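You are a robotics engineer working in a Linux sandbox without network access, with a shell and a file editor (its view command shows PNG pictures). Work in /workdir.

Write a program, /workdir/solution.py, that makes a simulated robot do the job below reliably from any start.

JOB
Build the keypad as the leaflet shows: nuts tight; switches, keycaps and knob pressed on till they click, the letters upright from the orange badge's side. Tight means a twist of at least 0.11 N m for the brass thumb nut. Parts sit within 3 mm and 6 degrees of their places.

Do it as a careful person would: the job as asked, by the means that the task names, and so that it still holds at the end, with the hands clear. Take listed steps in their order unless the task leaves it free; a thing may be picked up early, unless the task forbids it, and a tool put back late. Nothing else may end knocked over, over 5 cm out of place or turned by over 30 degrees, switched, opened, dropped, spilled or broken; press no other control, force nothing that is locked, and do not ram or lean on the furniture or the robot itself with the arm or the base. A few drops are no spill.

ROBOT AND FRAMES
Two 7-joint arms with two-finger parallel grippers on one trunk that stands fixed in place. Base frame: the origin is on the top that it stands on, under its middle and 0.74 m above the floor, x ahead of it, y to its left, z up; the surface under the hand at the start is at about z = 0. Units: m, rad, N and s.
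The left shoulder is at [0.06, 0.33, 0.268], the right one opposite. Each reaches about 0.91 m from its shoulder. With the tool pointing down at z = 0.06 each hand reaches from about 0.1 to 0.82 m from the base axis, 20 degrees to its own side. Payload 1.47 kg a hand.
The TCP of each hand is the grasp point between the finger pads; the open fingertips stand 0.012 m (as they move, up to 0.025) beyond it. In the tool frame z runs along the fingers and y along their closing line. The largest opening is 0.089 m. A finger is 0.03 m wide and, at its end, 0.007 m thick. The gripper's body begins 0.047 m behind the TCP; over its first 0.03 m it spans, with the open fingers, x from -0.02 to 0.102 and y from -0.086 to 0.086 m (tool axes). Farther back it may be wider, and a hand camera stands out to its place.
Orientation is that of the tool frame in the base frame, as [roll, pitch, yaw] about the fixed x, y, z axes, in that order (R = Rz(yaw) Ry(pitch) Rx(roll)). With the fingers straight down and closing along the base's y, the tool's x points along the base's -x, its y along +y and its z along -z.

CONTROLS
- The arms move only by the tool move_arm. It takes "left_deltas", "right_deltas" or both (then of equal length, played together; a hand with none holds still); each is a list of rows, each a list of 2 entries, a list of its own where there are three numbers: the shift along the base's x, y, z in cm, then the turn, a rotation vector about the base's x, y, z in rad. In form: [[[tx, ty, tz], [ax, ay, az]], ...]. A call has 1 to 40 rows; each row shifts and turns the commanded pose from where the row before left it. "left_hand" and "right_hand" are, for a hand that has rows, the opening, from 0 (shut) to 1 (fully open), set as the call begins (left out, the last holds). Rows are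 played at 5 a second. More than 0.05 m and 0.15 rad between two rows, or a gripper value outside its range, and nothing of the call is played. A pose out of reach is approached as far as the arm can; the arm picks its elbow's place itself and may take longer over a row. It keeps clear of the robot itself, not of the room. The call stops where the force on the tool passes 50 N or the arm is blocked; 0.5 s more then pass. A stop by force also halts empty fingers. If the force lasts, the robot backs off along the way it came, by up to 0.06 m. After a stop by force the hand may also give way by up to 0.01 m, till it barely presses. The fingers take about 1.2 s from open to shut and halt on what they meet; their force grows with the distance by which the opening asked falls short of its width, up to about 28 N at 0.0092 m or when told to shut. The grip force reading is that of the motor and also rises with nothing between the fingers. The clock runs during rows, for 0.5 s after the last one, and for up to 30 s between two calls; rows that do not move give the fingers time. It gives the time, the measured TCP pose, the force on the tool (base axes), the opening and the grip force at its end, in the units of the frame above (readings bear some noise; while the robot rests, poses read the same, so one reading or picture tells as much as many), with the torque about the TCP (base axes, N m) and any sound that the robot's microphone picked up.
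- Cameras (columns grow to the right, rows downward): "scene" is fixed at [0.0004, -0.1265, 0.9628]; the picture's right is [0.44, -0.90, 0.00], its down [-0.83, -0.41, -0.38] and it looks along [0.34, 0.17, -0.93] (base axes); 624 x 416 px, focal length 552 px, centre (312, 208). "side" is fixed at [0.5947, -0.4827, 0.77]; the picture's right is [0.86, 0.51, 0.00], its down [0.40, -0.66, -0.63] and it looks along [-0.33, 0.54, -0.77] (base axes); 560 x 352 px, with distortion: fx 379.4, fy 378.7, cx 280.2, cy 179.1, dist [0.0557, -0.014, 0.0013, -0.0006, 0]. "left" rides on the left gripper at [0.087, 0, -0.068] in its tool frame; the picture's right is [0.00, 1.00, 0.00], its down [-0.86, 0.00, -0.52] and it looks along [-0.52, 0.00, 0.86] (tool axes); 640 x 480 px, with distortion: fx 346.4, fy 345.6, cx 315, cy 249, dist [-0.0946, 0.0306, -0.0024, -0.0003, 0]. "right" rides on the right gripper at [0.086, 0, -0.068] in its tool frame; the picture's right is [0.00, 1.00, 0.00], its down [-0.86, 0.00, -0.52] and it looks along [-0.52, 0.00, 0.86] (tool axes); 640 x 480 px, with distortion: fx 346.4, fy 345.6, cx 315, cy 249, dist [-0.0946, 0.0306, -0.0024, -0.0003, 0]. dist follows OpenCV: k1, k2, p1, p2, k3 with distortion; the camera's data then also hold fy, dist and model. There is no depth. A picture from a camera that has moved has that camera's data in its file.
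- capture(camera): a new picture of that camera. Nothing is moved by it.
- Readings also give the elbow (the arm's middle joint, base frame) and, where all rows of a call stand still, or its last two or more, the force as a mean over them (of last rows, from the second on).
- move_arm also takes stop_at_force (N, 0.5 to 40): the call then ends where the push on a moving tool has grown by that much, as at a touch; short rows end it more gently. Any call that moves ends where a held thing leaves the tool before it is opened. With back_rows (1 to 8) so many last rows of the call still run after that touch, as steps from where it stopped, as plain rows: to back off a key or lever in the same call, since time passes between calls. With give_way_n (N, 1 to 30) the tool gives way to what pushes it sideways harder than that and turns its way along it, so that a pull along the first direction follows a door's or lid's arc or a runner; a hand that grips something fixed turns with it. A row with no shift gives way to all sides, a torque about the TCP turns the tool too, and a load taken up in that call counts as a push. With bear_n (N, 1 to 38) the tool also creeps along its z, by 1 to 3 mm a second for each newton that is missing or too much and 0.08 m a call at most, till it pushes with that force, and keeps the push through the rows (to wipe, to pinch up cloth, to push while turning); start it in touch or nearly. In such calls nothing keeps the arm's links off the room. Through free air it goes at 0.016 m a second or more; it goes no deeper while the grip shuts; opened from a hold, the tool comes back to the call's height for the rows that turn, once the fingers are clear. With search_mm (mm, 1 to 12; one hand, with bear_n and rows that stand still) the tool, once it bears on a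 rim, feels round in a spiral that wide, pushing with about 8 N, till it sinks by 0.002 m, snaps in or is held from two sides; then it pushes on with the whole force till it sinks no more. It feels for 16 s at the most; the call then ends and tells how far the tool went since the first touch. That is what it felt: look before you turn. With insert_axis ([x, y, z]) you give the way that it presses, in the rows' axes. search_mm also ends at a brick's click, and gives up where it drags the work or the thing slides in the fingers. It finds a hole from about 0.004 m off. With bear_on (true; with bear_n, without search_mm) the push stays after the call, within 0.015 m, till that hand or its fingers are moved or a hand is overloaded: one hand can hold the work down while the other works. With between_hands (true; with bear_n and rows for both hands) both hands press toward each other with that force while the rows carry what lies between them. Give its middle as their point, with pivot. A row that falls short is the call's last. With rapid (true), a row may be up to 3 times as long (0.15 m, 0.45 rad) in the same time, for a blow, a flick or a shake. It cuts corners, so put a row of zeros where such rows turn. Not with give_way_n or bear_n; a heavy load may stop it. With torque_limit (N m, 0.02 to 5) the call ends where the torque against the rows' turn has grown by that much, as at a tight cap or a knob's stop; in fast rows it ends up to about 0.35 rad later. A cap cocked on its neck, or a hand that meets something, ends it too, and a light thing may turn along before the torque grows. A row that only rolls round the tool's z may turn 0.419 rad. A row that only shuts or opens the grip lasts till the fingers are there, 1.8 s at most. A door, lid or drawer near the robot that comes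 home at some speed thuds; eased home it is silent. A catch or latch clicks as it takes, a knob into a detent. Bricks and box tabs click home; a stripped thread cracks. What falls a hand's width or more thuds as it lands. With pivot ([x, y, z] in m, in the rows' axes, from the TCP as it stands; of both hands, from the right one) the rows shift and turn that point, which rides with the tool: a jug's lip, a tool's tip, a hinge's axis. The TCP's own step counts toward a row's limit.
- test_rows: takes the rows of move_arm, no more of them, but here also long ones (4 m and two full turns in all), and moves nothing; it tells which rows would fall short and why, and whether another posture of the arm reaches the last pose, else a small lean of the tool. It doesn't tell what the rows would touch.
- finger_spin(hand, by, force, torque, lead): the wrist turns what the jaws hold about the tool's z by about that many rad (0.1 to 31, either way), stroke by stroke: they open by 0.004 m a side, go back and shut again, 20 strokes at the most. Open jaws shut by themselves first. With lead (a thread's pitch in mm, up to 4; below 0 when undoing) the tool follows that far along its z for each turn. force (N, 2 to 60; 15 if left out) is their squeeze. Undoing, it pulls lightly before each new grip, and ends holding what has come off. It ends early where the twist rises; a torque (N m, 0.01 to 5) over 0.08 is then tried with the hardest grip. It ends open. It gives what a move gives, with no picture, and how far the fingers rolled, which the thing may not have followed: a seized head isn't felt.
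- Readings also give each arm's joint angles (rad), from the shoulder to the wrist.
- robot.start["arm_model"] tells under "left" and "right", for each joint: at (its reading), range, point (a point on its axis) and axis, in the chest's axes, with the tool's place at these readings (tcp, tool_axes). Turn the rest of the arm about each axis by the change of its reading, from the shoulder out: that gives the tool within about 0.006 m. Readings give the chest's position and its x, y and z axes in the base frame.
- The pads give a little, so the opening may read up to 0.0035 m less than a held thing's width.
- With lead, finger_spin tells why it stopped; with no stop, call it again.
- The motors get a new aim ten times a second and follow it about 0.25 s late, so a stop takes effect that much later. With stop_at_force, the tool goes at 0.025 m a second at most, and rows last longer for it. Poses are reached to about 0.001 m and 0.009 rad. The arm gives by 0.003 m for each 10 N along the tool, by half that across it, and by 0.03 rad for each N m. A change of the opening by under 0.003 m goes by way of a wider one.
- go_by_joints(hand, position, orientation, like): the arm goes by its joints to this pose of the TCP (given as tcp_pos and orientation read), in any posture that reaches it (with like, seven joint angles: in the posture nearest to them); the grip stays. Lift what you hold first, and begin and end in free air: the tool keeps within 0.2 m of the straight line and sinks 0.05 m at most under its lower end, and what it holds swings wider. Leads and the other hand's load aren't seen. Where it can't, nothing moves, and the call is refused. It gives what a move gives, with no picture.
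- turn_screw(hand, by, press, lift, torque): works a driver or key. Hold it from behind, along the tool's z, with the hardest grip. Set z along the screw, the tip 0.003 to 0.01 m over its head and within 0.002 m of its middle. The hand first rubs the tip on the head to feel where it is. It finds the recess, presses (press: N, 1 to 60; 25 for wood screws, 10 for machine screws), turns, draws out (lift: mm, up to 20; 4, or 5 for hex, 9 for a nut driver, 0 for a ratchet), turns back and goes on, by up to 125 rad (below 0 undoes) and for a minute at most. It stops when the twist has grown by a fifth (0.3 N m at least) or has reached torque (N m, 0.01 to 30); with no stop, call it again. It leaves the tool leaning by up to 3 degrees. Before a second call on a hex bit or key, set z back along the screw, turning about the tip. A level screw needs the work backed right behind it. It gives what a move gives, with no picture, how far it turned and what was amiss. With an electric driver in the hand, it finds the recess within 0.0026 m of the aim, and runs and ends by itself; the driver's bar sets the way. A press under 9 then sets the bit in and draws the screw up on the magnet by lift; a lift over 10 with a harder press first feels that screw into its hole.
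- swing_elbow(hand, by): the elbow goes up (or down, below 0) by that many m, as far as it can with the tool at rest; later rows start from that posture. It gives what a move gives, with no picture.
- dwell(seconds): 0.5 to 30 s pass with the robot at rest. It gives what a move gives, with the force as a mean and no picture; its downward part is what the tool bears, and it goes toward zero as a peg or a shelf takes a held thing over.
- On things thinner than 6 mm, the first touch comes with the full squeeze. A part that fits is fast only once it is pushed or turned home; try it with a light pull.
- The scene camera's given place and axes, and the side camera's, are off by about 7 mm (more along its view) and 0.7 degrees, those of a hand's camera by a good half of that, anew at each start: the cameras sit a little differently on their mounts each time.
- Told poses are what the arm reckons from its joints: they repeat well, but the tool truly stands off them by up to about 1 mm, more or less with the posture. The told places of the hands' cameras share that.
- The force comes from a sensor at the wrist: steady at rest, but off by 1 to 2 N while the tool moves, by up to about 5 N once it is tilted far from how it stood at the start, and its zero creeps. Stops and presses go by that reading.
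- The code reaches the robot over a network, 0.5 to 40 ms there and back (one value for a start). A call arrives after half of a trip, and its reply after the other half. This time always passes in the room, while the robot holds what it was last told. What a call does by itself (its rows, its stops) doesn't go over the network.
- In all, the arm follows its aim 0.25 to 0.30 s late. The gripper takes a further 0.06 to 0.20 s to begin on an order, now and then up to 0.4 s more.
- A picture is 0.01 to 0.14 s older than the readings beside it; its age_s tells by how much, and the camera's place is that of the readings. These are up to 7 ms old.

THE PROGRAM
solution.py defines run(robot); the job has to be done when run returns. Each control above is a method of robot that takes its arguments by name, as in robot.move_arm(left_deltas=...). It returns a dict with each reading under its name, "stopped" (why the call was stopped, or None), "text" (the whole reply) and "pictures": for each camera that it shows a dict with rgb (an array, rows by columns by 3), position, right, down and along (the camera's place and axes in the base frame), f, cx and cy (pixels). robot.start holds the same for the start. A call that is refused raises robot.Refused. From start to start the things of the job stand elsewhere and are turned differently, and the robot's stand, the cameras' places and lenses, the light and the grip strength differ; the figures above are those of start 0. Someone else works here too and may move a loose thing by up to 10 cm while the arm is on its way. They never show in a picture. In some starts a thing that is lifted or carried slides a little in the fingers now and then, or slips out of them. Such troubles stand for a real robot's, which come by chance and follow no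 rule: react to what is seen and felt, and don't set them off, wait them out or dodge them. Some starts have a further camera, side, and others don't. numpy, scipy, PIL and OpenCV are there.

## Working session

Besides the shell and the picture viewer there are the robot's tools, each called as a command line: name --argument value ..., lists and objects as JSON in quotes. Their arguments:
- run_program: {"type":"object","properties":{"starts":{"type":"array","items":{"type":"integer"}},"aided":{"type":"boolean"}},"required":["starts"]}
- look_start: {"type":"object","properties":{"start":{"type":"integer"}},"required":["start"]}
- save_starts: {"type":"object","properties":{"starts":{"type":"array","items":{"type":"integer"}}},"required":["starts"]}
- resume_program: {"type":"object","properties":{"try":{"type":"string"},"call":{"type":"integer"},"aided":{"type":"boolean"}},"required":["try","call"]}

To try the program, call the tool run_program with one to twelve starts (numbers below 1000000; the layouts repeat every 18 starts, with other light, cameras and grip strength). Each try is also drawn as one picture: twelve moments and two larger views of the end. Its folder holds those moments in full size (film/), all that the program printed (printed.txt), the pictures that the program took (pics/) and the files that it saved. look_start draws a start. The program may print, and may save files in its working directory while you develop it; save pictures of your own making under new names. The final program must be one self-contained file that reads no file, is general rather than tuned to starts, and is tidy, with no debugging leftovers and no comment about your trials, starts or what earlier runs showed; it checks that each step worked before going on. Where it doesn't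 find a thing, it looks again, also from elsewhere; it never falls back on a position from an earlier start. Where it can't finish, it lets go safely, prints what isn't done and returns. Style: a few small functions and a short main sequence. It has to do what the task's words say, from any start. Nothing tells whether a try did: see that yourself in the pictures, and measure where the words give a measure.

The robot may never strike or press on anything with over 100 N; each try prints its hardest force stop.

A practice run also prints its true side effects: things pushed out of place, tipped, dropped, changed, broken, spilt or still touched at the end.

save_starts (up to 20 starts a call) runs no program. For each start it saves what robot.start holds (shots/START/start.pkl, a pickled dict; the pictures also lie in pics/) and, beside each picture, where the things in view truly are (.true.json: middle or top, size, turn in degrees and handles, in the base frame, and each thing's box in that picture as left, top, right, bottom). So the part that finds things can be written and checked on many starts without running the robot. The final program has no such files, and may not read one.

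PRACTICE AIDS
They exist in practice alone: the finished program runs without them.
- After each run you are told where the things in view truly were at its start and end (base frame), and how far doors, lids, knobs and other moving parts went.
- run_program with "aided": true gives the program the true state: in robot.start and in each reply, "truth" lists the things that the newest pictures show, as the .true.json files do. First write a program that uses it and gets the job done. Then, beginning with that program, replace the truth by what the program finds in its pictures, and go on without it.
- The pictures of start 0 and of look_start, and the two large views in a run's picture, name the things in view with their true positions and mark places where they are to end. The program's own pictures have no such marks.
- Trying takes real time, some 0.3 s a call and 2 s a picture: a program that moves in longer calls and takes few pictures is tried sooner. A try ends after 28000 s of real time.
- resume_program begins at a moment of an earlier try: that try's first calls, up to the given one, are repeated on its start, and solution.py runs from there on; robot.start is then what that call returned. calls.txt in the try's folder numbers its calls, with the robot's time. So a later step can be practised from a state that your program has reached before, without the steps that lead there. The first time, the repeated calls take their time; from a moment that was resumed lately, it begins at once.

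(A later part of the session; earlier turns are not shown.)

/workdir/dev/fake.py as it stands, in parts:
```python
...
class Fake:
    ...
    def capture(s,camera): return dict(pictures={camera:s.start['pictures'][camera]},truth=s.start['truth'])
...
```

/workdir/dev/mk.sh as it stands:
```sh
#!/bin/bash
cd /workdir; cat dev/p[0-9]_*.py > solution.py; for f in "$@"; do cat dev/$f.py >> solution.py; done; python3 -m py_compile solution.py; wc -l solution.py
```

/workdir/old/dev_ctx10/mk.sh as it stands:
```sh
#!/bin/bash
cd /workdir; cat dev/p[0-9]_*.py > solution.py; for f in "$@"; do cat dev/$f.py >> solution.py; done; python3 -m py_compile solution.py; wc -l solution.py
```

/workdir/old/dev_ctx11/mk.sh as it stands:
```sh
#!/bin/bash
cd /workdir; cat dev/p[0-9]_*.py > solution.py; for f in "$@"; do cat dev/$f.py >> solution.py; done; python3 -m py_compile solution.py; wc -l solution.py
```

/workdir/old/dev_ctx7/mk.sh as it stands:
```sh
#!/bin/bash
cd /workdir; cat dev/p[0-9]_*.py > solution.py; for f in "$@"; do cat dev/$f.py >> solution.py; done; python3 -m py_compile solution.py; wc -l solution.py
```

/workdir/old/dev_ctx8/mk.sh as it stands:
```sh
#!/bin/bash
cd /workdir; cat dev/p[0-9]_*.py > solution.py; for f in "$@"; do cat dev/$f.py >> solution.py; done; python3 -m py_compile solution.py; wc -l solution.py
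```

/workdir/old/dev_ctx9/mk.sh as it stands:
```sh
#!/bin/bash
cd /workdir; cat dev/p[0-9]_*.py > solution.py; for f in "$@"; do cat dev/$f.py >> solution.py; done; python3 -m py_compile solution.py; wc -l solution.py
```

run_program --starts '[198,199,200,201,203,205,207,208,209,210,211,215]'

```text
start 198: the program ran to its end; ended at 1181 s after 552 calls; force stops 0; side effects: none; picture: runs/042_start198/film.png
truly, at the start (base frame, m): keypad base middle [0.315, 0.05, 0.022], turned -90.0 degrees; foam strip middle [0.413, 0.12, 0.019], turned -90.0 degrees; keypad circuit board middle [0.234, -0.191, 0.018], turned 1.0 degrees; switch plate middle [0.335, 0.288, 0.02], turned 0.0 degrees; brass thumb nut middle [0.419, -0.02, 0.014], turned -96.0 degrees; brass thumb nut middle [0.263, 0.384, 0.006], turned 135.0 degrees; key switch middle [0.234, 0.054, 0.016], turned 123.0 degrees; key switch middle [0.269, 0.065, 0.016], turned 92.0 degrees; key switch middle [0.261, -0.139, 0.016], turned -160.0 degrees; key switch middle [0.397, -0.17, 0.016], turned 176.0 degrees; key switch middle [0.348, -0.081, 0.016], turned -16.0 degrees; red keycap middle [0.129, 0.092, 0.006], turned 30.0 degrees; green keycap middle [0.49, -0.207, 0.006], turned 161.0 degrees; yellow keycap middle [0.168, 0.017, 0.006], turned -139.0 degrees; blue keycap middle [0.237, -0.011, 0.014], turned -91.0 degrees; white keycap middle [0.21, -0.142, 0.014], turned 117.0 degrees
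truly, at the end (base frame, m): keypad base middle [0.314, 0.052, 0.022], turned -91.0 degrees; foam strip middle [0.315, 0.052, 0.021], turned -91.0 degrees; keypad circuit board middle [0.315, 0.052, 0.033], turned -91.0 degrees; switch plate middle [0.315, 0.052, 0.027], turned -91.0 degrees; brass thumb nut middle [0.322, 0.139, 0.035], turned -75.0 degrees; brass thumb nut middle [0.321, -0.035, 0.035], turned 178.0 degrees; key switch middle [0.315, 0.089, 0.033], turned 180.0 degrees; key switch middle [0.315, 0.11, 0.033], turned -180.0 degrees; key switch middle [0.315, 0.047, 0.033], turned -90.0 degrees; key switch middle [0.315, 0.026, 0.033], turned 180.0 degrees; key switch middle [0.315, 0.068, 0.033], turned 180.0 degrees; red keycap middle [0.315, 0.11, 0.043], turned -90.0 degrees; green keycap middle [0.315, 0.089, 0.043], turned -90.0 degrees; yellow keycap middle [0.315, 0.068, 0.043], turned -92.0 degrees; blue keycap middle [0.315, 0.047, 0.043], turned -91.0 degrees; white keycap middle [0.315, 0.026, 0.043], turned -91.0 degrees
Trying again: the plate has slipped out of the fingers.
Trying again: the nut no longer lies as it did.
Trying again: the nut is not where it was seen.
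Trying again: the white has slipped in the fingers.
The keypad is built.

start 199: the program ran to its end; ended at 1350 s after 666 calls; force stops 1, the hardest at 50 N; side effects: none; picture: runs/042_start199/film.png
truly, at the start (base frame, m): keypad base middle [0.271, -0.022, 0.022], turned -159.0 degrees; foam strip middle [0.413, 0.12, 0.019], turned -90.0 degrees; keypad circuit board middle [0.413, -0.1, 0.027], turned -90.0 degrees; switch plate middle [0.335, 0.288, 0.02], turned 0.0 degrees; brass thumb nut middle [0.147, 0.194, 0.006], turned 110.0 degrees; brass thumb nut middle [0.235, 0.215, 0.014], turned 73.0 degrees; key switch middle [0.18, 0.274, 0.007], turned 159.0 degrees; key switch middle [0.135, 0.081, 0.008], turned -162.0 degrees; key switch middle [0.151, 0.352, 0.008], turned 106.0 degrees; key switch middle [0.255, -0.3, 0.008], turned 19.0 degrees; key switch middle [0.324, -0.159, 0.016], turned 18.0 degrees; red keycap middle [0.193, -0.157, 0.011], turned 125.0 degrees; green keycap middle [0.259, 0.077, 0.014], turned -16.0 degrees; yellow keycap middle [0.132, -0.19, 0.006], turned -134.0 degrees; blue keycap middle [0.256, -0.212, 0.014], turned -123.0 degrees; white keycap middle [0.294, -0.294, 0.006], turned 95.0 degrees
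truly, at the end (base frame, m): keypad base middle [0.328, 0.0, 0.022], turned -91.0 degrees; foam strip middle [0.329, 0.0, 0.021], turned -91.0 degrees; keypad circuit board middle [0.329, -0.001, 0.033], turned -91.0 degrees; switch plate middle [0.329, 0.0, 0.027], turned -91.0 degrees; brass thumb nut middle [0.334, -0.087, 0.035], turned -77.0 degrees; brass thumb nut middle [0.337, 0.087, 0.035], turned -49.0 degrees; key switch middle [0.329, 0.016, 0.033], turned 179.0 degrees; key switch middle [0.33, 0.058, 0.033], turned 178.0 degrees; key switch middle [0.328, -0.026, 0.033], turned 179.0 degrees; key switch middle [0.328, -0.005, 0.033], turned -91.0 degrees; key switch middle [0.329, 0.037, 0.033], turned -91.0 degrees; red keycap middle [0.33, 0.058, 0.043], turned -91.0 degrees; green keycap middle [0.329, 0.037, 0.043], turned -91.0 degrees; yellow keycap middle [0.329, 0.016, 0.043], turned -91.0 degrees; blue keycap middle [0.328, -0.005, 0.043], turned -91.0 degrees; white keycap middle [0.328, -0.026, 0.043], turned -91.0 degrees
Trying again: the fingers do not get down to the switch.
Trying again: the fingers do not get down to the switch.
Trying again: the fingers do not get down to the switch.
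Trying again: the fingers did not get hold of the switch.
Trying again: the fingers did not get hold of the switch.
Trying again: the right arm was stopped: stopped (right hand): the force on the tool passed its limit at 50 N (the readings are from after the stop); the commanded pose is now the measured one.
The keypad is built.

start 200: the program ran to its end; ended at 1531 s after 638 calls; force stops 0; side effects: none; picture: runs/042_start200/film.png
truly, at the start (base frame, m): keypad base middle [0.315, 0.05, 0.022], turned -90.0 degrees; foam strip middle [0.413, 0.12, 0.019], turned -90.0 degrees; keypad circuit board middle [0.347, -0.11, 0.018], turned 3.0 degrees; switch plate middle [0.335, 0.288, 0.02], turned 0.0 degrees; brass thumb nut middle [0.193, -0.087, 0.008], turned -83.0 degrees; brass thumb nut middle [0.166, 0.045, 0.006], turned -21.0 degrees; key switch middle [0.205, 0.358, 0.008], turned -32.0 degrees; key switch middle [0.451, 0.372, 0.008], turned 69.0 degrees; key switch middle [0.256, -0.197, 0.016], turned -149.0 degrees; key switch middle [0.166, -0.243, 0.008], turned 25.0 degrees; key switch middle [0.169, 0.22, 0.008], turned -117.0 degrees; red keycap middle [0.15, -0.102, 0.006], turned -124.0 degrees; green keycap middle [0.271, -0.158, 0.014], turned 122.0 degrees; yellow keycap middle [0.185, -0.009, 0.006], turned 106.0 degrees; blue keycap middle [0.122, 0.195, 0.006], turned 47.0 degrees; white keycap middle [0.206, 0.058, 0.014], turned 58.0 degrees
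truly, at the end (base frame, m): keypad base middle [0.315, 0.051, 0.022], turned -91.0 degrees; foam strip middle [0.315, 0.052, 0.021], turned -91.0 degrees; keypad circuit board middle [0.315, 0.051, 0.033], turned -91.0 degrees; switch plate middle [0.315, 0.051, 0.027], turned -91.0 degrees; brass thumb nut middle [0.321, -0.036, 0.035], turned -86.0 degrees; brass thumb nut middle [0.323, 0.138, 0.035], turned 3.0 degrees; key switch middle [0.315, 0.067, 0.033], turned -1.0 degrees; key switch middle [0.315, 0.025, 0.033], turned -1.0 degrees; key switch middle [0.315, 0.088, 0.033], turned 89.0 degrees; key switch middle [0.315, 0.046, 0.033], turned -1.0 degrees; key switch middle [0.316, 0.109, 0.033], turned -90.0 degrees; red keycap middle [0.316, 0.109, 0.043], turned -91.0 degrees; green keycap middle [0.315, 0.088, 0.043], turned -90.0 degrees; yellow keycap middle [0.315, 0.067, 0.043], turned -91.0 degrees; blue keycap middle [0.315, 0.046, 0.043], turned -90.0 degrees; white keycap middle [0.315, 0.025, 0.043], turned -91.0 degrees
Trying again: the nut did not come tight.
Trying again: the blue does not go into its place.
The keypad is built.

start 201: the program ran to its end; ended at 1192 s after 586 calls; force stops 0; side effects: none; picture: runs/042_start201/film.png
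truly, at the start (base frame, m): keypad base middle [0.295, -0.101, 0.022], turned 81.0 degrees; foam strip middle [0.413, -0.03, 0.019], turned -90.0 degrees; keypad circuit board middle [0.413, -0.25, 0.027], turned -90.0 degrees; switch plate middle [0.335, 0.138, 0.02], turned 0.0 degrees; brass thumb nut middle [0.118, -0.03, 0.006], turned 66.0 degrees; brass thumb nut middle [0.078, -0.022, 0.006], turned 117.0 degrees; key switch middle [0.139, 0.013, 0.008], turned -91.0 degrees; key switch middle [0.271, 0.074, 0.016], turned 33.0 degrees; key switch middle [0.474, 0.195, 0.008], turned -41.0 degrees; key switch middle [0.217, -0.306, 0.016], turned -161.0 degrees; key switch middle [0.21, 0.051, 0.016], turned -117.0 degrees; red keycap middle [0.368, -0.107, 0.014], turned -165.0 degrees; green keycap middle [0.208, -0.261, 0.014], turned 119.0 degrees; yellow keycap middle [0.215, -0.116, 0.014], turned 142.0 degrees; blue keycap middle [0.213, -0.183, 0.014], turned -7.0 degrees; white keycap middle [0.143, -0.201, 0.006], turned -12.0 degrees
truly, at the end (base frame, m): keypad base middle [0.294, -0.101, 0.022], turned 81.0 degrees; foam strip middle [0.294, -0.101, 0.021], turned 81.0 degrees; keypad circuit board middle [0.295, -0.1, 0.033], turned 81.0 degrees; switch plate middle [0.295, -0.101, 0.027], turned 81.0 degrees; brass thumb nut middle [0.274, -0.185, 0.035], turned 69.0 degrees; brass thumb nut middle [0.301, -0.014, 0.035], turned 138.0 degrees; key switch middle [0.296, -0.096, 0.033], turned 80.0 degrees; key switch middle [0.292, -0.116, 0.033], turned -100.0 degrees; key switch middle [0.299, -0.075, 0.033], turned 82.0 degrees; key switch middle [0.285, -0.158, 0.033], turned -99.0 degrees; key switch middle [0.289, -0.137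, 0.033], turned -99.0 degrees; red keycap middle [0.285, -0.158, 0.043], turned 81.0 degrees; green keycap middle [0.289, -0.137, 0.043], turned 81.0 degrees; yellow keycap middle [0.292, -0.116, 0.043], turned 80.0 degrees; blue keycap middle [0.296, -0.096, 0.043], turned 81.0 degrees; white keycap middle [0.299, -0.075, 0.043], turned 81.0 degrees
Trying again: the switch has slipped in the fingers.
Trying again: the switch is not where it was seen.
Trying again: the switch came loose again.
The keypad is built.

start 203: the program ran to its end; ended at 1234 s after 612 calls; force stops 0; side effects: none; picture: runs/042_start203/film.png
truly, at the start (base frame, m): keypad base middle [0.1, -0.155, 0.018], turned 113.0 degrees; foam strip middle [0.363, -0.03, 0.019], turned -90.0 degrees; keypad circuit board middle [0.291, -0.338, 0.018], turned 3.0 degrees; switch plate middle [0.285, 0.138, 0.02], turned 0.0 degrees; brass thumb nut middle [0.088, -0.024, 0.006], turned 95.0 degrees; brass thumb nut middle [0.262, -0.015, 0.014], turned -74.0 degrees; key switch middle [0.142, 0.052, 0.012], turned 137.0 degrees; key switch middle [0.281, 0.19, 0.008], turned 69.0 degrees; key switch middle [0.302, -0.194, 0.016], turned -106.0 degrees; key switch middle [0.102, 0.058, 0.008], turned 39.0 degrees; key switch middle [0.266, -0.052, 0.016], turned -59.0 degrees; red keycap middle [0.149, -0.451, 0.006], turned 23.0 degrees; green keycap middle [0.243, -0.09, 0.014], turned 43.0 degrees; yellow keycap middle [0.282, -0.371, 0.014], turned -19.0 degrees; blue keycap middle [0.221, 0.001, 0.014], turned 159.0 degrees; white keycap middle [0.269, -0.141, 0.014], turned -149.0 degrees
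truly, at the end (base frame, m): keypad base middle [0.299, -0.011, 0.022], turned 89.0 degrees; foam strip middle [0.299, -0.011, 0.021], turned 90.0 degrees; keypad circuit board middle [0.299, -0.011, 0.033], turned 90.0 degrees; switch plate middle [0.299, -0.01, 0.027], turned 89.0 degrees; brass thumb nut middle [0.293, 0.076, 0.035], turned 120.0 degrees; brass thumb nut middle [0.291, -0.098, 0.035], turned -45.0 degrees; key switch middle [0.299, -0.026, 0.033], turned 90.0 degrees; key switch middle [0.299, -0.005, 0.033], turned 180.0 degrees; key switch middle [0.299, -0.047, 0.033], turned -90.0 degrees; key switch middle [0.3, 0.016, 0.033], turned 89.0 degrees; key switch middle [0.299, -0.068, 0.033], turned 0.0 degrees; red keycap middle [0.299, -0.068, 0.043], turned 89.0 degrees; green keycap middle [0.299, -0.047, 0.043], turned 90.0 degrees; yellow keycap middle [0.299, -0.026, 0.043], turned 89.0 degrees; blue keycap middle [0.299, -0.005, 0.043], turned 89.0 degrees; white keycap middle [0.3, 0.016, 0.043], turned 89.0 degrees
Trying again: the switch is not where it was seen.
The keypad is built.

start 205: the program ran to its end; ended at 1534 s after 709 calls; force stops 0; side effects: none; picture: runs/042_start205/film.png
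truly, at the start (base frame, m): keypad base middle [0.33, -0.057, 0.022], turned -104.0 degrees; foam strip middle [0.413, 0.02, 0.019], turned -90.0 degrees; keypad circuit board middle [0.413, -0.2, 0.027], turned -90.0 degrees; switch plate middle [0.335, 0.188, 0.02], turned 0.0 degrees; brass thumb nut middle [0.137, -0.076, 0.006], turned 63.0 degrees; brass thumb nut middle [0.154, 0.138, 0.006], turned -125.0 degrees; key switch middle [0.167, -0.003, 0.008], turned -83.0 degrees; key switch middle [0.312, 0.083, 0.016], turned 24.0 degrees; key switch middle [0.179, 0.164, 0.007], turned -82.0 degrees; key switch middle [0.32, 0.306, 0.008], turned 84.0 degrees; key switch middle [0.127, -0.03, 0.008], turned 35.0 degrees; red keycap middle [0.269, -0.314, 0.014], turned -164.0 degrees; green keycap middle [0.237, -0.136, 0.014], turned 16.0 degrees; yellow keycap middle [0.202, -0.232, 0.014], turned -10.0 degrees; blue keycap middle [0.319, -0.351, 0.006], turned -102.0 degrees; white keycap middle [0.34, -0.254, 0.014], turned 130.0 degrees
truly, at the end (base frame, m): keypad base middle [0.331, -0.056, 0.022], turned -105.0 degrees; foam strip middle [0.332, -0.055, 0.021], turned -105.0 degrees; keypad circuit board middle [0.332, -0.055, 0.033], turned -105.0 degrees; switch plate middle [0.332, -0.056, 0.027], turned -105.0 degrees; brass thumb nut middle [0.316, -0.142, 0.035], turned 68.0 degrees; brass thumb nut middle [0.36, 0.027, 0.035], turned -129.0 degrees; key switch middle [0.341, -0.02, 0.033], turned -105.0 degrees; key switch middle [0.346, 0.001, 0.033], turned -105.0 degrees; key switch middle [0.33, -0.06, 0.033], turned -15.0 degrees; key switch middle [0.325, -0.081, 0.033], turned 75.0 degrees; key switch middle [0.336, -0.04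, 0.033], turned -105.0 degrees; red keycap middle [0.346, 0.001, 0.043], turned -104.0 degrees; green keycap middle [0.341, -0.02, 0.043], turned -104.0 degrees; yellow keycap middle [0.336, -0.04, 0.043], turned -105.0 degrees; blue keycap middle [0.33, -0.06, 0.043], turned -105.0 degrees; white keycap middle [0.325, -0.081, 0.043], turned -104.0 degrees
Trying again: the plate has slipped out of the fingers.
Trying again: the plate had to be pushed clear.
Trying again: the plate has slipped out of the fingers.
Trying again: the plate no longer lies as it did.
Trying again: the fingers do not get down to the switch.
Trying again: the switch came loose again.
The keypad is built.

start 207: the program ran to its end; ended at 998 s after 465 calls; force stops 0; side effects: none; picture: runs/042_start207/film.png
truly, at the start (base frame, m): keypad base middle [0.341, 0.135, 0.022], turned -97.0 degrees; foam strip middle [0.413, 0.12, 0.019], turned -90.0 degrees; keypad circuit board middle [0.413, -0.1, 0.027], turned -90.0 degrees; switch plate middle [0.335, 0.288, 0.02], turned 0.0 degrees; brass thumb nut middle [0.201, 0.094, 0.014], turned 172.0 degrees; brass thumb nut middle [0.234, -0.061, 0.014], turned -126.0 degrees; key switch middle [0.281, 0.355, 0.007], turned -36.0 degrees; key switch middle [0.278, 0.224, 0.016], turned -133.0 degrees; key switch middle [0.331, -0.205, 0.016], turned 107.0 degrees; key switch middle [0.088, 0.096, 0.008], turned 79.0 degrees; key switch middle [0.248, -0.186, 0.016], turned -88.0 degrees; red keycap middle [0.21, -0.104, 0.014], turned 54.0 degrees; green keycap middle [0.157, 0.245, 0.006], turned -11.0 degrees; yellow keycap middle [0.499, -0.217, 0.006], turned -80.0 degrees; blue keycap middle [0.346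, -0.113, 0.014], turned 170.0 degrees; white keycap middle [0.312, -0.258, 0.006], turned 67.0 degrees
truly, at the end (base frame, m): keypad base middle [0.341, 0.135, 0.022], turned -97.0 degrees; foam strip middle [0.342, 0.136, 0.021], turned -97.0 degrees; keypad circuit board middle [0.341, 0.135, 0.033], turned -97.0 degrees; switch plate middle [0.341, 0.135, 0.027], turned -97.0 degrees; brass thumb nut middle [0.358, 0.221, 0.035], turned 170.0 degrees; brass thumb nut middle [0.338, 0.048, 0.035], turned -92.0 degrees; key switch middle [0.346, 0.172, 0.033], turned -6.0 degrees; key switch middle [0.348, 0.193, 0.033], turned 173.0 degrees; key switch middle [0.338, 0.109, 0.033], turned 84.0 degrees; key switch middle [0.343, 0.151, 0.033], turned -97.0 degrees; key switch middle [0.34, 0.13, 0.033], turned -6.0 degrees; red keycap middle [0.348, 0.193, 0.043], turned -97.0 degrees; green keycap middle [0.346, 0.172, 0.043], turned -97.0 degrees; yellow keycap middle [0.343, 0.151, 0.043], turned -97.0 degrees; blue keycap middle [0.34, 0.13, 0.043], turned -97.0 degrees; white keycap middle [0.338, 0.109, 0.043], turned -97.0 degrees
The keypad is built.

start 208: the program ran to its end; ended at 1126 s after 532 calls; force stops 0; side effects: none; picture: runs/042_start208/film.png
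truly, at the start (base frame, m): keypad base middle [0.271, -0.024, 0.021], turned 12.0 degrees; foam strip middle [0.413, -0.03, 0.019], turned -90.0 degrees; keypad circuit board middle [0.234, -0.373, 0.018], turned -145.0 degrees; switch plate middle [0.335, 0.138, 0.02], turned 0.0 degrees; brass thumb nut middle [0.176, 0.161, 0.006], turned -74.0 degrees; brass thumb nut middle [0.067, 0.081, 0.006], turned -78.0 degrees; key switch middle [0.36, 0.191, 0.009], turned 63.0 degrees; key switch middle [0.213, -0.218, 0.016], turned 174.0 degrees; key switch middle [0.409, 0.275, 0.008], turned 40.0 degrees; key switch middle [0.178, 0.086, 0.007], turned 172.0 degrees; key switch middle [0.09, -0.021, 0.008], turned -172.0 degrees; red keycap middle [0.217, -0.437, 0.006], turned 111.0 degrees; green keycap middle [0.463, -0.437, 0.006], turned 38.0 degrees; yellow keycap middle [0.336, -0.151, 0.014], turned -120.0 degrees; blue keycap middle [0.365, -0.277, 0.014], turned -175.0 degrees; white keycap middle [0.14, -0.01, 0.006], turned -158.0 degrees
truly, at the end (base frame, m): keypad base middle [0.3, -0.009, 0.022], turned 59.0 degrees; foam strip middle [0.301, -0.009, 0.021], turned 59.0 degrees; keypad circuit board middle [0.3, -0.009, 0.033], turned 59.0 degrees; switch plate middle [0.3, -0.01, 0.027], turned 59.0 degrees; brass thumb nut middle [0.339, 0.069, 0.035], turned -64.0 degrees; brass thumb nut middle [0.249, -0.08, 0.035], turned -77.0 degrees; key switch middle [0.303, -0.005, 0.033], turned 148.0 degrees; key switch middle [0.314, 0.013, 0.033], turned -31.0 degrees; key switch middle [0.281, -0.041, 0.033], turned -121.0 degrees; key switch middle [0.292, -0.023, 0.033], turned 149.0 degrees; red keycap middle [0.27, -0.059, 0.043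], turned 59.0 degrees; green keycap middle [0.281, -0.041, 0.043], turned 59.0 degrees; yellow keycap middle [0.292, -0.023, 0.043], turned 59.0 degrees; blue keycap middle [0.303, -0.005, 0.043], turned 59.0 degrees; white keycap middle [0.314, 0.013, 0.043], turned 59.0 degrees; volume knob middle [0.329, 0.038, 0.042], turned 10.0 degrees
The keypad is built.

start 209: the program ran to its end; ended at 1158 s after 549 calls; force stops 0; side effects: none; picture: runs/042_start209/film.png
truly, at the start (base frame, m): keypad base middle [0.296, -0.101, 0.022], turned 88.0 degrees; foam strip middle [0.413, 0.02, 0.019], turned -90.0 degrees; keypad circuit board middle [0.38, -0.248, 0.023], turned -92.0 degrees; switch plate middle [0.335, 0.188, 0.02], turned 0.0 degrees; brass thumb nut middle [0.363, -0.081, 0.014], turned -14.0 degrees; brass thumb nut middle [0.101, -0.021, 0.006], turned 79.0 degrees; key switch middle [0.231, -0.16, 0.016], turned 37.0 degrees; key switch middle [0.223, 0.0, 0.016], turned 92.0 degrees; key switch middle [0.179, 0.045, 0.007], turned -1.0 degrees; key switch middle [0.212, -0.255, 0.016], turned 162.0 degrees; key switch middle [0.154, -0.011, 0.008], turned 124.0 degrees; red keycap middle [0.34, -0.344, 0.006], turned -126.0 degrees; green keycap middle [0.166, -0.132, 0.006], turned 19.0 degrees; yellow keycap middle [0.233, -0.292, 0.014], turned 137.0 degrees; blue keycap middle [0.29, -0.32, 0.014], turned 137.0 degrees; white keycap middle [0.125, -0.142, 0.006], turned -28.0 degrees
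truly, at the end (base frame, m): keypad base middle [0.296, -0.101, 0.022], turned 88.0 degrees; foam strip middle [0.295, -0.101, 0.021], turned 89.0 degrees; keypad circuit board middle [0.296, -0.101, 0.033], turned 88.0 degrees; switch plate middle [0.295, -0.102, 0.027], turned 89.0 degrees; brass thumb nut middle [0.286, -0.188, 0.035], turned 16.0 degrees; brass thumb nut middle [0.291, -0.014, 0.035], turned 101.0 degrees; key switch middle [0.294, -0.16, 0.033], turned 89.0 degrees; key switch middle [0.294, -0.139, 0.033], turned 88.0 degrees; key switch middle [0.296, -0.076, 0.033], turned 178.0 degrees; key switch middle [0.295, -0.118, 0.033], turned -1.0 degrees; key switch middle [0.295, -0.097, 0.033], turned 89.0 degrees; red keycap middle [0.294, -0.16, 0.043], turned 88.0 degrees; green keycap middle [0.294, -0.139, 0.043], turned 89.0 degrees; yellow keycap middle [0.295, -0.118, 0.043], turned 88.0 degrees; blue keycap middle [0.295, -0.097, 0.043], turned 89.0 degrees; white keycap middle [0.296, -0.076, 0.043], turned 88.0 degrees
Trying again: the switch is not where it was seen.
The keypad is built.

start 210: the program ran to its end; ended at 1161 s after 557 calls; force stops 0; side effects: none; picture: runs/042_start210/film.png
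truly, at the start (base frame, m): keypad base middle [0.265, 0.0, 0.022], turned -90.0 degrees; foam strip middle [0.363, 0.07, 0.019], turned -90.0 degrees; keypad circuit board middle [0.317, -0.299, 0.015], turned -166.0 degrees; switch plate middle [0.285, 0.238, 0.02], turned 0.0 degrees; brass thumb nut middle [0.072, 0.009, 0.006], turned 180.0 degrees; brass thumb nut middle [0.387, -0.083, 0.014], turned -103.0 degrees; key switch middle [0.113, -0.029, 0.008], turned 142.0 degrees; key switch middle [0.203, 0.011, 0.016], turned -61.0 degrees; key switch middle [0.099, 0.214, 0.008], turned 0.0 degrees; key switch middle [0.126, -0.162, 0.007], turned -81.0 degrees; key switch middle [0.311, -0.193, 0.016], turned 37.0 degrees; red keycap middle [0.212, -0.191, 0.014], turned -7.0 degrees; green keycap middle [0.118, 0.054, 0.006], turned -70.0 degrees; yellow keycap middle [0.292, -0.136, 0.014], turned 128.0 degrees; blue keycap middle [0.071, -0.257, 0.006], turned -113.0 degrees; white keycap middle [0.119, 0.102, 0.006], turned -98.0 degrees
truly, at the end (base frame, m): keypad base middle [0.263, 0.001, 0.022], turned -91.0 degrees; foam strip middle [0.263, 0.001, 0.021], turned -91.0 degrees; keypad circuit board middle [0.263, 0.001, 0.033], turned -91.0 degrees; switch plate middle [0.263, 0.001, 0.027], turned -91.0 degrees; brass thumb nut middle [0.269, -0.086, 0.035], turned -121.0 degrees; brass thumb nut middle [0.271, 0.088, 0.035], turned -88.0 degrees; key switch middle [0.264, 0.038, 0.033], turned 0.0 degrees; key switch middle [0.264, 0.059, 0.033], turned -91.0 degrees; key switch middle [0.263, -0.025, 0.033], turned 89.0 degrees; key switch middle [0.263, -0.004, 0.033], turned -91.0 degrees; key switch middle [0.263, 0.017, 0.033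], turned 89.0 degrees; red keycap middle [0.264, 0.059, 0.043], turned -91.0 degrees; green keycap middle [0.264, 0.038, 0.043], turned -91.0 degrees; yellow keycap middle [0.263, 0.017, 0.043], turned -91.0 degrees; blue keycap middle [0.263, -0.004, 0.043], turned -91.0 degrees; white keycap middle [0.263, -0.025, 0.043], turned -91.0 degrees
The keypad is built.

start 211: the program ran to its end; ended at 1130 s after 538 calls; force stops 0; side effects: none; picture: runs/042_start211/film.png
truly, at the start (base frame, m): keypad base middle [0.143, 0.033, 0.014], turned -86.0 degrees; foam strip middle [0.413, 0.07, 0.019], turned -90.0 degrees; keypad circuit board middle [0.412, -0.267, 0.02], turned -89.0 degrees; switch plate middle [0.335, 0.238, 0.02], turned 0.0 degrees; brass thumb nut middle [0.293, 0.102, 0.014], turned -138.0 degrees; brass thumb nut middle [0.277, 0.334, 0.006], turned 134.0 degrees; key switch middle [0.222, -0.026, 0.016], turned -127.0 degrees; key switch middle [0.35, -0.117, 0.016], turned 129.0 degrees; key switch middle [0.224, 0.026, 0.016], turned -101.0 degrees; key switch middle [0.3, 0.191, 0.016], turned 17.0 degrees; key switch middle [0.138, -0.106, 0.008], turned 104.0 degrees; red keycap middle [0.363, 0.041, 0.014], turned 63.0 degrees; green keycap middle [0.363, 0.122, 0.014], turned 128.0 degrees; yellow keycap middle [0.483, -0.239, 0.006], turned 77.0 degrees; blue keycap middle [0.25, -0.309, 0.006], turned -28.0 degrees; white keycap middle [0.341, -0.046, 0.014], turned 75.0 degrees
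truly, at the end (base frame, m): keypad base middle [0.28, -0.04, 0.022], turned -90.0 degrees; foam strip middle [0.28, -0.04, 0.021], turned -90.0 degrees; keypad circuit board middle [0.28, -0.04, 0.033], turned -90.0 degrees; switch plate middle [0.28, -0.04, 0.027], turned -90.0 degrees; brass thumb nut middle [0.287, 0.047, 0.035], turned -135.0 degrees; brass thumb nut middle [0.288, -0.127, 0.035], turned 133.0 degrees; key switch middle [0.28, -0.003, 0.033], turned -1.0 degrees; key switch middle [0.28, -0.024, 0.033], turned 0.0 degrees; key switch middle [0.28, 0.018, 0.033], turned -180.0 degrees; key switch middle [0.28, -0.066, 0.033], turned 90.0 degrees; key switch middle [0.28, -0.045, 0.033], turned 90.0 degrees; red keycap middle [0.28, 0.018, 0.043], turned -90.0 degrees; green keycap middle [0.28, -0.003, 0.043], turned -90.0 degrees; yellow keycap middle [0.28, -0.024, 0.043], turned -90.0 degrees; blue keycap middle [0.28, -0.045, 0.043], turned -90.0 degrees; white keycap middle [0.28, -0.066, 0.043], turned -89.0 degrees
Trying again: the circuit does not go into its place.
Trying again: the switch came loose again.
Trying again: the switch came loose again.
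The keypad is built.

start 215: the program ran to its end; ended at 1502 s after 700 calls; force stops 0; side effects: none; picture: runs/042_start215/film.png
truly, at the start (base frame, m): keypad base middle [0.265, 0.0, 0.022], turned -90.0 degrees; foam strip middle [0.363, 0.07, 0.019], turned -90.0 degrees; keypad circuit board middle [0.344, -0.134, 0.026], turned -90.0 degrees; switch plate middle [0.285, 0.238, 0.02], turned 0.0 degrees; brass thumb nut middle [0.156, 0.357, 0.006], turned 138.0 degrees; brass thumb nut middle [0.122, -0.007, 0.006], turned 6.0 degrees; key switch middle [0.21, 0.157, 0.016], turned -94.0 degrees; key switch middle [0.212, -0.056, 0.016], turned -173.0 degrees; key switch middle [0.169, -0.26, 0.016], turned -18.0 degrees; key switch middle [0.102, -0.095, 0.008], turned 60.0 degrees; key switch middle [0.446, -0.236, 0.008], turned 67.0 degrees; red keycap middle [0.356, -0.356, 0.006], turned 57.0 degrees; green keycap middle [0.207, 0.042, 0.014], turned 49.0 degrees; yellow keycap middle [0.06, -0.117, 0.006], turned -41.0 degrees; blue keycap middle [0.144, 0.123, 0.012], turned -122.0 degrees; white keycap middle [0.391, -0.311, 0.006], turned -71.0 degrees
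truly, at the end (base frame, m): keypad base middle [0.262, -0.005, 0.022], turned -92.0 degrees; foam strip middle [0.262, -0.005, 0.021], turned -92.0 degrees; keypad circuit board middle [0.262, -0.005, 0.033], turned -92.0 degrees; switch plate middle [0.262, -0.005, 0.027], turned -92.0 degrees; brass thumb nut middle [0.266, -0.093, 0.035], turned -102.0 degrees; brass thumb nut middle [0.272, 0.081, 0.035], turned -89.0 degrees; key switch middle [0.264, 0.053, 0.033], turned -92.0 degrees; key switch middle [0.263, 0.032, 0.033], turned 178.0 degrees; key switch middle [0.262, -0.01, 0.033], turned -92.0 degrees; key switch middle [0.263, 0.011, 0.033], turned 88.0 degrees; key switch middle [0.261, -0.031, 0.033], turned 178.0 degrees; red keycap middle [0.264, 0.053, 0.043], turned -92.0 degrees; green keycap middle [0.263, 0.032, 0.043], turned -91.0 degrees; yellow keycap middle [0.263, 0.011, 0.043], turned -92.0 degrees; blue keycap middle [0.262, -0.01, 0.043], turned -92.0 degrees; white keycap middle [0.261, -0.031, 0.043], turned -91.0 degrees
Trying again: the nut is not where it was seen.
Trying again: the fingers do not get down to the nut.
Trying again: the fingers do not get down to the nut.
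Trying again: the fingers do not get down to the nut.
Trying again: the switch does not go into its place.
Trying again: the white is not where it was seen.
The keypad is built.
```

```bash
cd /workdir; cp solution.py old/solution_042_clean.py; cp -r dev old/dev_042; cat runs/042_start199/printed.txt; ls runs/042_start199/pics/*.png | xargs -n1 basename | tr '\n' ' '; echo; cat runs/042_start199/pics/$(ls runs/042_start199/pics | grep json | sed -n 20p); ls runs/042_start199/film; awk '{print $4}' runs/042_start199/calls.txt | cut -c1 | tr -d '\n' | fold -w 100
```

```text
Trying again: the fingers do not get down to the switch.
Trying again: the fingers do not get down to the switch.
Trying again: the fingers do not get down to the switch.
Trying again: the fingers did not get hold of the switch.
Trying again: the fingers did not get hold of the switch.
Trying again: the right arm was stopped: stopped (right hand): the force on the tool passed its limit at 50 N (the readings are from after the stop); the commanded pose is now the measured one.
The keypad is built.
000_left.png 000_right.png 000_scene.png 000_side.png 006_left.png 008_left.png 010_left.png 011_left.png 014_left.png 016_left.png 019_left.png 024_right.png 026_right.png 028_right.png 029_right.png 032_right.png 034_right.png 037_right.png 040_right.png 042_right.png 045_right.png 048_right.png 061_right.png 064_right.png 066_right.png 069_right.png 071_right.png 074_right.png 081_right.png 083_right.png 094_right.png 096_right.png 099_right.png 101_right.png 105_right.png 111_right.png 113_right.png 124_right.png 127_left.png 130_left.png 132_left.png 135_left.png 141_left.png 143_left.png 154_left.png 156_left.png 158_left.png 162_right.png 165_right.png 170_right.png 193_right.png 195_right.png 197_right.png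 200_right.png 202_right.png 205_right.png 216_right.png 218_right.png 220_right.png 223_right.png 227_right.png 247_right.png 249_right.png 251_right.png 254_right.png 256_right.png 260_right.png 264_right.png 272_right.png 274_right.png 276_right.png 279_right.png 284_right.png 294_left.png 296_left.png 299_left.png 306_left.png 308_left.png 310_left.png 312_left.png 319_right.png 325_right.png 328_right.png 331_left.png 333_left.png 344_right.png 351_right.png 353_right.png 355_right.png 358_right.png 361_left.png 363_left.png 365_left.png 367_left.png 369_left.png 371_left.png 373_left.png 375_left.png 378_left.png 382_left.png 388_left.png 390_left.png 392_left.png 394_left.png 399_left.png 402_left.png 408_left.png 410_left.png 413_left.png 415_left.png 420_right.png 422_right.png 424_right.png 426_right.png 429_left.png 431_left.png 433_left.png 435_left.png 437_left.png 439_left.png 442_left.png 444_left.png 447_right.png 450_right.png 461_right.png 463_right.png 465_right.png 468_right.png 472_right.png 481_right.png 483_right.png 486_left.png 489_left.png 493_left.png 504_left.png 507_left.png 510_left.png 513_left.png 523_left.png 525_left.png 527_left.png 530_left.png 534_left.png 544_left.png 546_left.png 548_left.png 551_left.png 561_left.png 563_left.png 565_left.png 568_left.png 572_left.png 583_left.png 585_left.png 587_left.png 590_left.png 594_left.png 604_left.png 607_left.png 611_left.png 614_left.png 624_left.png 626_left.png 628_left.png 631_left.png 635_left.png 647_left.png 650_left.png 652_left.png 655_left.png 659_left.png 670_right.png 673_right.png 675_right.png 678_right.png 682_right.png 695_right.png 698_right.png 700_right.png 703_right.png 707_right.png 
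{"position": [0.2238, 0.0582, 0.1982], "right": [0.8662, 0.4997, 0.0008], "down": [0.4275, -0.742, 0.5164], "along": [0.2586, -0.447, -0.8563], "f": 346.4, "cx": 315.0, "cy": 249.0, "fy": 345.6, "dist": [-0.0946, 0.0306, -0.0024, -0.0003, 0], "model": "radial", "age_s": 0.031}00_0s.png
01_36s.png
02_66s.png
03_101s.png
04_127s.png
05_180s.png
06_335s.png
07_590s.png
08_728s.png
09_1008s.png
10_1176s.png
11_1350s.png
gggmcmcmccgcgcgcggmcmcmccgcgcgcgcgcgcmmcmmgmmmmmgcgcgcgcgcmmcmmgmcmcmmmmmmmmcgcgcgcmmcmmgmcmcmmmmmmm
mcggcgcgcmmcmmgmcmcmmmmmmmmcgcgcggcmmcmmgcmmmmmfmfmfmmmmmmmmgcgcgcgcgcmmcmmgmmmmmgcgcgcmmcmmgcmmmfmf
mfmmmmmmmgcgcgcggcgcmmcmmgcmmmmmmgcgcgcmmcmmgcmmmmmmmggcgcggcmmmmgcgcgcgcggggcmmmmgcgcggcgcgggggcmmm
mggcgcgcgcggcgcgcgcgcgcgcgcggcmmcmmmmgcgcgcgcggcmmcmmmmgcgcgcgcggmgcgcgcgcggcgcgcgcgcgcgcgcggcmmcmmg
gmmmmmgcgcgcmmcmmgcmmmmmmgcgcggcmmcmmgcmmmmmmmmgcggcggcmmcmmgmmmmmgcgcgcmmcmmgcmmmmmmmgcgcgcmmcmmgmm
mmmgcgcgcmmcmmgcmmmmmmmmgcgcgcmmcmmgcmmmmmmmmgcggcggcmmcmmgmmmmmgcgcgcmmcmmgcmmmmmmmmmmgcgcgcmmcmmgc
mmmmmmmmggcggcgcmmcmmgcmmmmmmmmmmgcggcgcmmcmmgcmmmmmmmmgg
```

```bash
cd /workdir; python3 - <<'E'
import glob, json, numpy as np, cv2
fs=[f for f in sorted(glob.glob('runs/042_start199/pics/*.json')) if 290<=int(f.split('/')[-1][:3])<=452]
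for f in fs:
    j=json.load(open(f)); R=np.array([j['right'],j['down'],j['along']]).T
    M=np.array([[0, 1, 0], [-0.856, 0, -0.517], [-0.517, 0, 0.856]]).T
    Rt=R@M.T; tcp=np.array(j['position'])-Rt@np.array([.0866,0,-.0677])
    print(f.split('/')[-1][:-5], (tcp*1e3).round().astype(int), 'yaw',round(np.degrees(np.arctan2(Rt[1,1],Rt[0,1]))-90),'lean',round(np.degrees(np.arcsin(Rt[2,0]))), end=' | ')
names=['299_left','312_left','325_right','328_right','344_right','358_right','378_left','382_left','399_left','402_left','413_left','415_left']
ims=[cv2.putText(cv2.resize(cv2.imread(f'runs/042_start199/pics/{n}.png'),(400,300)),n,(5,20),0,0.7,(0,255,255),2) for n in names]
cv2.imwrite('tmp/a.png',np.vstack([np.hstack(ims[i:i+4]) for i in (0,4,8)]))
E
sed -n 410,425p runs/042_start199/calls.txt | tr '\n' ';'
```

```text
294_left [200 284 143] yaw -150 lean 0 | 296_left [183 271  72] yaw -240 lean -20 | 299_left [169 245  67] yaw -111 lean 55 | 306_left [329   7 133] yaw -90 lean 0 | 308_left [332  -7 133] yaw -240 lean 0 | 310_left [199 264 142] yaw -210 lean 0 | 312_left [199 285  87] yaw -150 lean -20 | 319_right [166 241  66] yaw -112 lean 55 | 325_right [329  -8 134] yaw -270 lean 0 | 328_right [332   6 133] yaw -120 lean 0 | 331_left [190 255 142] yaw -240 lean 0 | 333_left [199 285  87] yaw -150 lean -20 | 344_right [168 244  74] yaw 68 lean -35 | 351_right [302 -86 270] yaw 0 lean 0 | 353_right [ 318 -320  270] yaw -20 lean 0 | 355_right [ 267 -343  269] yaw -150 lean 0 | 358_right [245 -90 270] yaw -180 lean 0 | 361_left [292  72 270] yaw 0 lean 0 | 363_left [315 296 270] yaw 35 lean 0 | 365_left [264 370 270] yaw -165 lean 0 | 367_left [240  84 270] yaw -180 lean 0 | 369_left [328   7 134] yaw -90 lean 0 | 371_left [332  -6 134] yaw -240 lean 0 | 373_left [172 274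  62] yaw -180 lean -20 | 375_left [191 255 144] yaw -240 lean 0 | 378_left [182 260  83] yaw -82 lean 25 | 382_left [180 271  36] yaw -82 lean 25 | 388_left [341   7 147] yaw -150 lean 0 | 390_left [325  -6 134] yaw 60 lean 0 | 392_left [201 274 142] yaw -180 lean 0 | 394_left [180 252  87] yaw 90 lean -20 | 399_left [181 256  79] yaw -262 lean -35 | 402_left [180 271  35] yaw -262 lean -35 | 408_left [329  -6 133] yaw 90 lean 0 | 410_left [335  13 147] yaw -120 lean 0 | 413_left [197 264 142] yaw -210 lean 0 | 415_left [218 299  52] yaw -150 lean -20 | 420_right [283 -94 271] yaw 0 lean 0 | 422_right [ 296 -299  270] yaw -20 lean 0 | 424_right [ 288 -378  270] yaw -150 lean 0 | 426_right [244 -96 270] yaw -150 lean 0 | 429_left [296 103 270] yaw -30 lean 0 | 431_left [337 260 270] yaw 50 lean 0 | 433_left [325 385 270] yaw -180 lean 0 | 435_left [181 110 270] yaw -195 lean 0 | 437_left [332  -7 133] yaw -240 lean 0 | 439_left [328   7 133] yaw -90 lean 0 | 442_left [190 255 144] yaw -240 lean 0 | 444_left [199 284  88] yaw -150 lean -20 | 447_right [175 241  65] yaw -97 lean 55 | 450_right [178 263  26] yaw -97 lean 55 | 410 942.3 s capture;411 944.0 s go_by_joints;412 944.0 s capture;413 945.8 s move_arm;414 947.4 s move_arm;415 947.4 s capture;416 948.7 s move_arm;417 951.3 s move_arm;418 952.4 s go_by_joints;419 952.5 s capture;420 953.9 s move_arm;421 956.2 s move_arm;422 959.5 s move_arm;423 961.0 s move_arm;424 963.5 s move_arm;425 965.2 s move_arm;
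```

View /workdir/tmp/a.png

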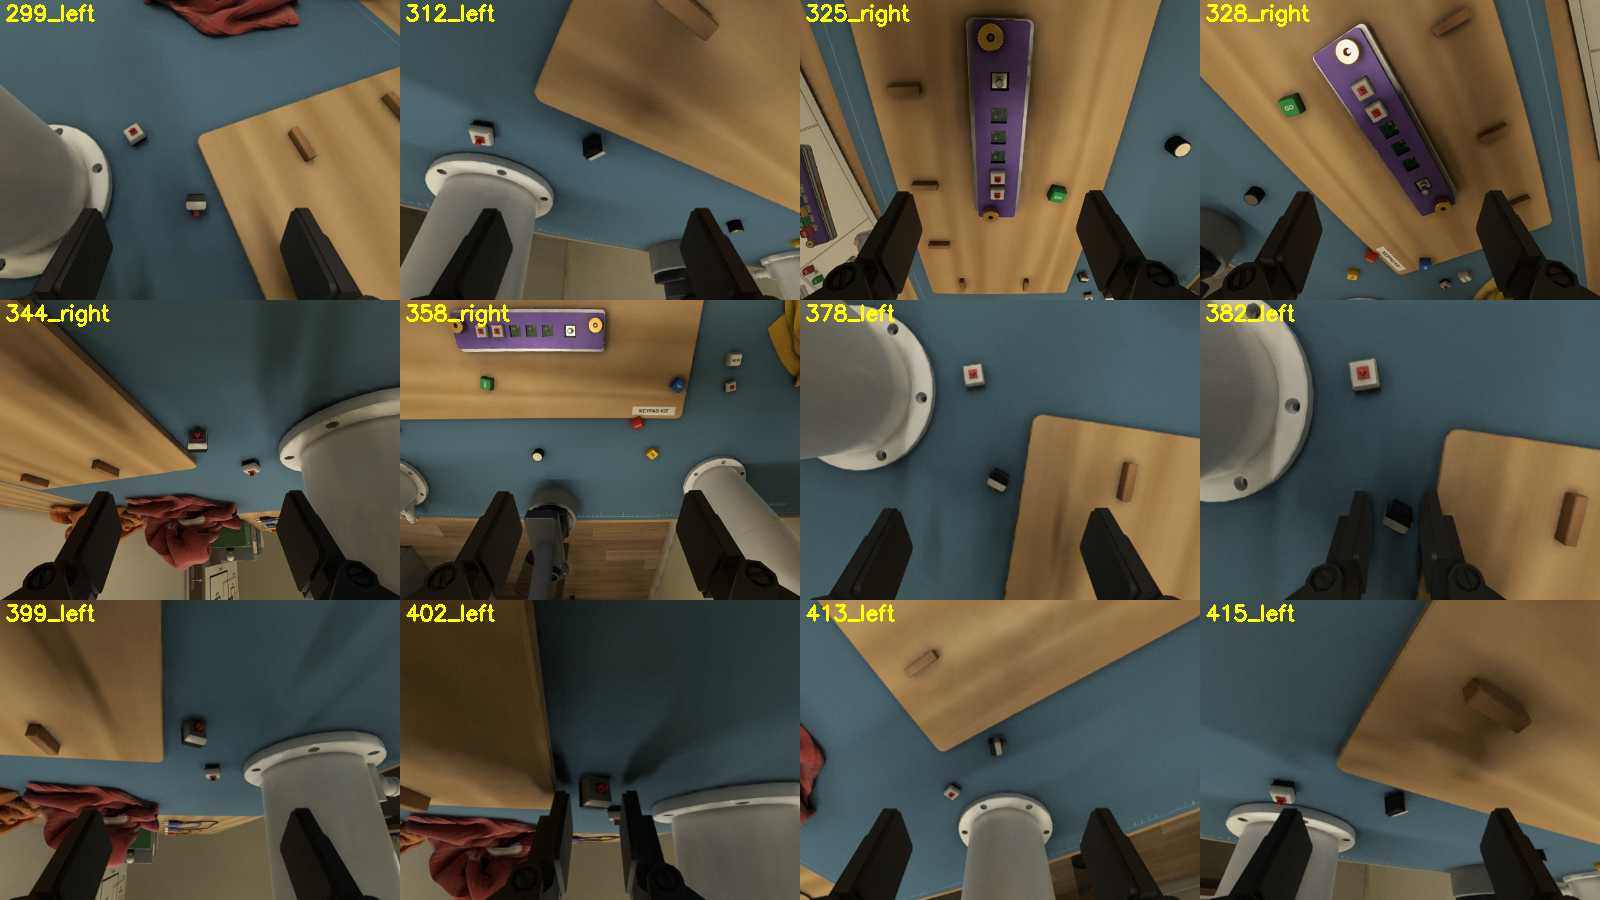

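```bash
cd /workdir; python3 - <<'E'
import glob
pics=[f.split('/')[-1] for f in sorted(glob.glob('runs/042_start199/pics/*.png')) if not f.split('/')[-1].startswith('000')]
L=[l.split() for l in open('runs/042_start199/calls.txt')]
caps=[l[0] for l in L if l[-1]=='capture']
m=dict(zip(pics,caps)); k=int(m['415_left.png']); print(len(pics),len(caps),k)
for l in L[k-2:k+8]: print(l)
E
ls /workdir/runs/042_start199; cat > dev/trial.py <<'E'
r = bench.hands[0].robot
print(r.start['text'])
for cam in ('scene', 'side', 'right', 'left'):
    try: r.capture(camera=cam)
    except Exception as e: print(e)
E
```

```text
177 177 363
['362', '857.5', 's', 'go_by_joints']
['363', '857.5', 's', 'capture']
['364', '860.7', 's', 'go_by_joints']
['365', '863.6', 's', 'go_by_joints']
['366', '866.1', 's', 'move_arm']
['367', '869.8', 's', 'go_by_joints']
['368', '869.8', 's', 'capture']
['369', '871.3', 's', 'go_by_joints']
['370', '871.3', 's', 'capture']
['371', '874.2', 's', 'go_by_joints']
calls.txt
film
film.png
pics
printed.txt
solution.py
```

```bash
cd /workdir; dev/mk.sh spy resume
```

```text
1706 solution.py
```

resume_program --try "042_start199" --call 365

```text
start 199: the program ran to its end; ended at 867 s after 4 calls; force stops 0; side effects: none; picture: runs/043_start199/film.png
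truly, at the start (base frame, m): keypad base middle [0.271, -0.022, 0.022], turned -159.0 degrees; foam strip middle [0.413, 0.12, 0.019], turned -90.0 degrees; keypad circuit board middle [0.413, -0.1, 0.027], turned -90.0 degrees; switch plate middle [0.335, 0.288, 0.02], turned 0.0 degrees; brass thumb nut middle [0.147, 0.194, 0.006], turned 110.0 degrees; brass thumb nut middle [0.235, 0.215, 0.014], turned 73.0 degrees; key switch middle [0.18, 0.274, 0.007], turned 159.0 degrees; key switch middle [0.135, 0.081, 0.008], turned -162.0 degrees; key switch middle [0.151, 0.352, 0.008], turned 106.0 degrees; key switch middle [0.255, -0.3, 0.008], turned 19.0 degrees; key switch middle [0.324, -0.159, 0.016], turned 18.0 degrees; red keycap middle [0.193, -0.157, 0.011], turned 125.0 degrees; green keycap middle [0.259, 0.077, 0.014], turned -16.0 degrees; yellow keycap middle [0.132, -0.19, 0.006], turned -134.0 degrees; blue keycap middle [0.256, -0.212, 0.014], turned -123.0 degrees; white keycap middle [0.294, -0.294, 0.006], turned 95.0 degrees
truly, at the end (base frame, m): keypad base middle [0.328, 0.0, 0.022], turned -91.0 degrees; foam strip middle [0.329, 0.0, 0.021], turned -91.0 degrees; keypad circuit board middle [0.329, -0.001, 0.033], turned -91.0 degrees; switch plate middle [0.328, 0.0, 0.027], turned -91.0 degrees; brass thumb nut middle [0.334, -0.087, 0.035], turned -76.0 degrees; brass thumb nut middle [0.337, 0.087, 0.035], turned -49.0 degrees; key switch middle [0.178, 0.274, 0.007], turned 161.0 degrees; key switch middle [0.33, 0.058, 0.033], turned 179.0 degrees; key switch middle [0.151, 0.352, 0.008], turned 106.0 degrees; key switch middle [0.255, -0.3, 0.008], turned 19.0 degrees; key switch middle [0.329, 0.037, 0.033], turned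 -91.0 degrees; green keycap middle [0.259, 0.077, 0.014], turned -16.0 degrees; blue keycap middle [0.256, -0.212, 0.014], turned -123.0 degrees; white keycap middle [0.294, -0.294, 0.006], turned 95.0 degrees; keypad kit board middle [0.325, 0.05, 0.009], turned -90.0 degrees; red t-shirt middle [0.306, 0.531, 0.034], its own corners (two of the hem, then the upper outer ends) [[0.386, 0.539, 0.002], [0.314, 0.527, 0.001], [0.257, 0.629, 0.001], [0.361, 0.455, 0.001]], the middle of its top edge [0.219, 0.555, 0.008], 20% lying open
```

```bash
cd /workdir; d=$(ls -dt runs/* | head -1); echo $d; cat $d/out.txt | cut -c1-400; ls $d/pics
```

```text
runs/043_start199
time_s: 867.0
left_tcp_pos: [0.2701, 0.3997, 0.4598]
left_orientation: [3.14, -0.002, 0.784]
left_force: [-0.7, -0.2, 0.4]
left_ft_torque: [0.04, -0.1, 0.01]
left_width: 0.0888
left_grasp_force: 0.0
left_joint angles: [-0.314, -0.723, -0.003, 1.963, -0.002, 1.897, 0.466]
left_elbow: [-0.087, 0.2819, 0.523]
right_tcp_pos: [0.1738, 0.239, 0.0661]
right_orientation: [3.14, -0.96, 1.443]
right_force: [0.5, -0.4, 0.8]
right_ft_torque: [-0.07, 0.07, 0.06]
right_width: 0.0888
right_grasp_force: 0.0
right_joint angles: [1.295, 0.625, 0.03, 2.386, -0.124, -0.829, -0.002]
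right_elbow: [0.117, -0.1239, 0.475]
chest position: [0.0001, 0.0002, 0.2682]
chest axes: [[1.0, 0.0, 0.0], [0.0, 1.0, 0.0], [0.0, 0.0, 1.0]]
END calls 4 t 6
410_scene.json
410_scene.png
411_side.json
411_side.png
412_right.json
412_right.png
413_left.json
413_left.png
```

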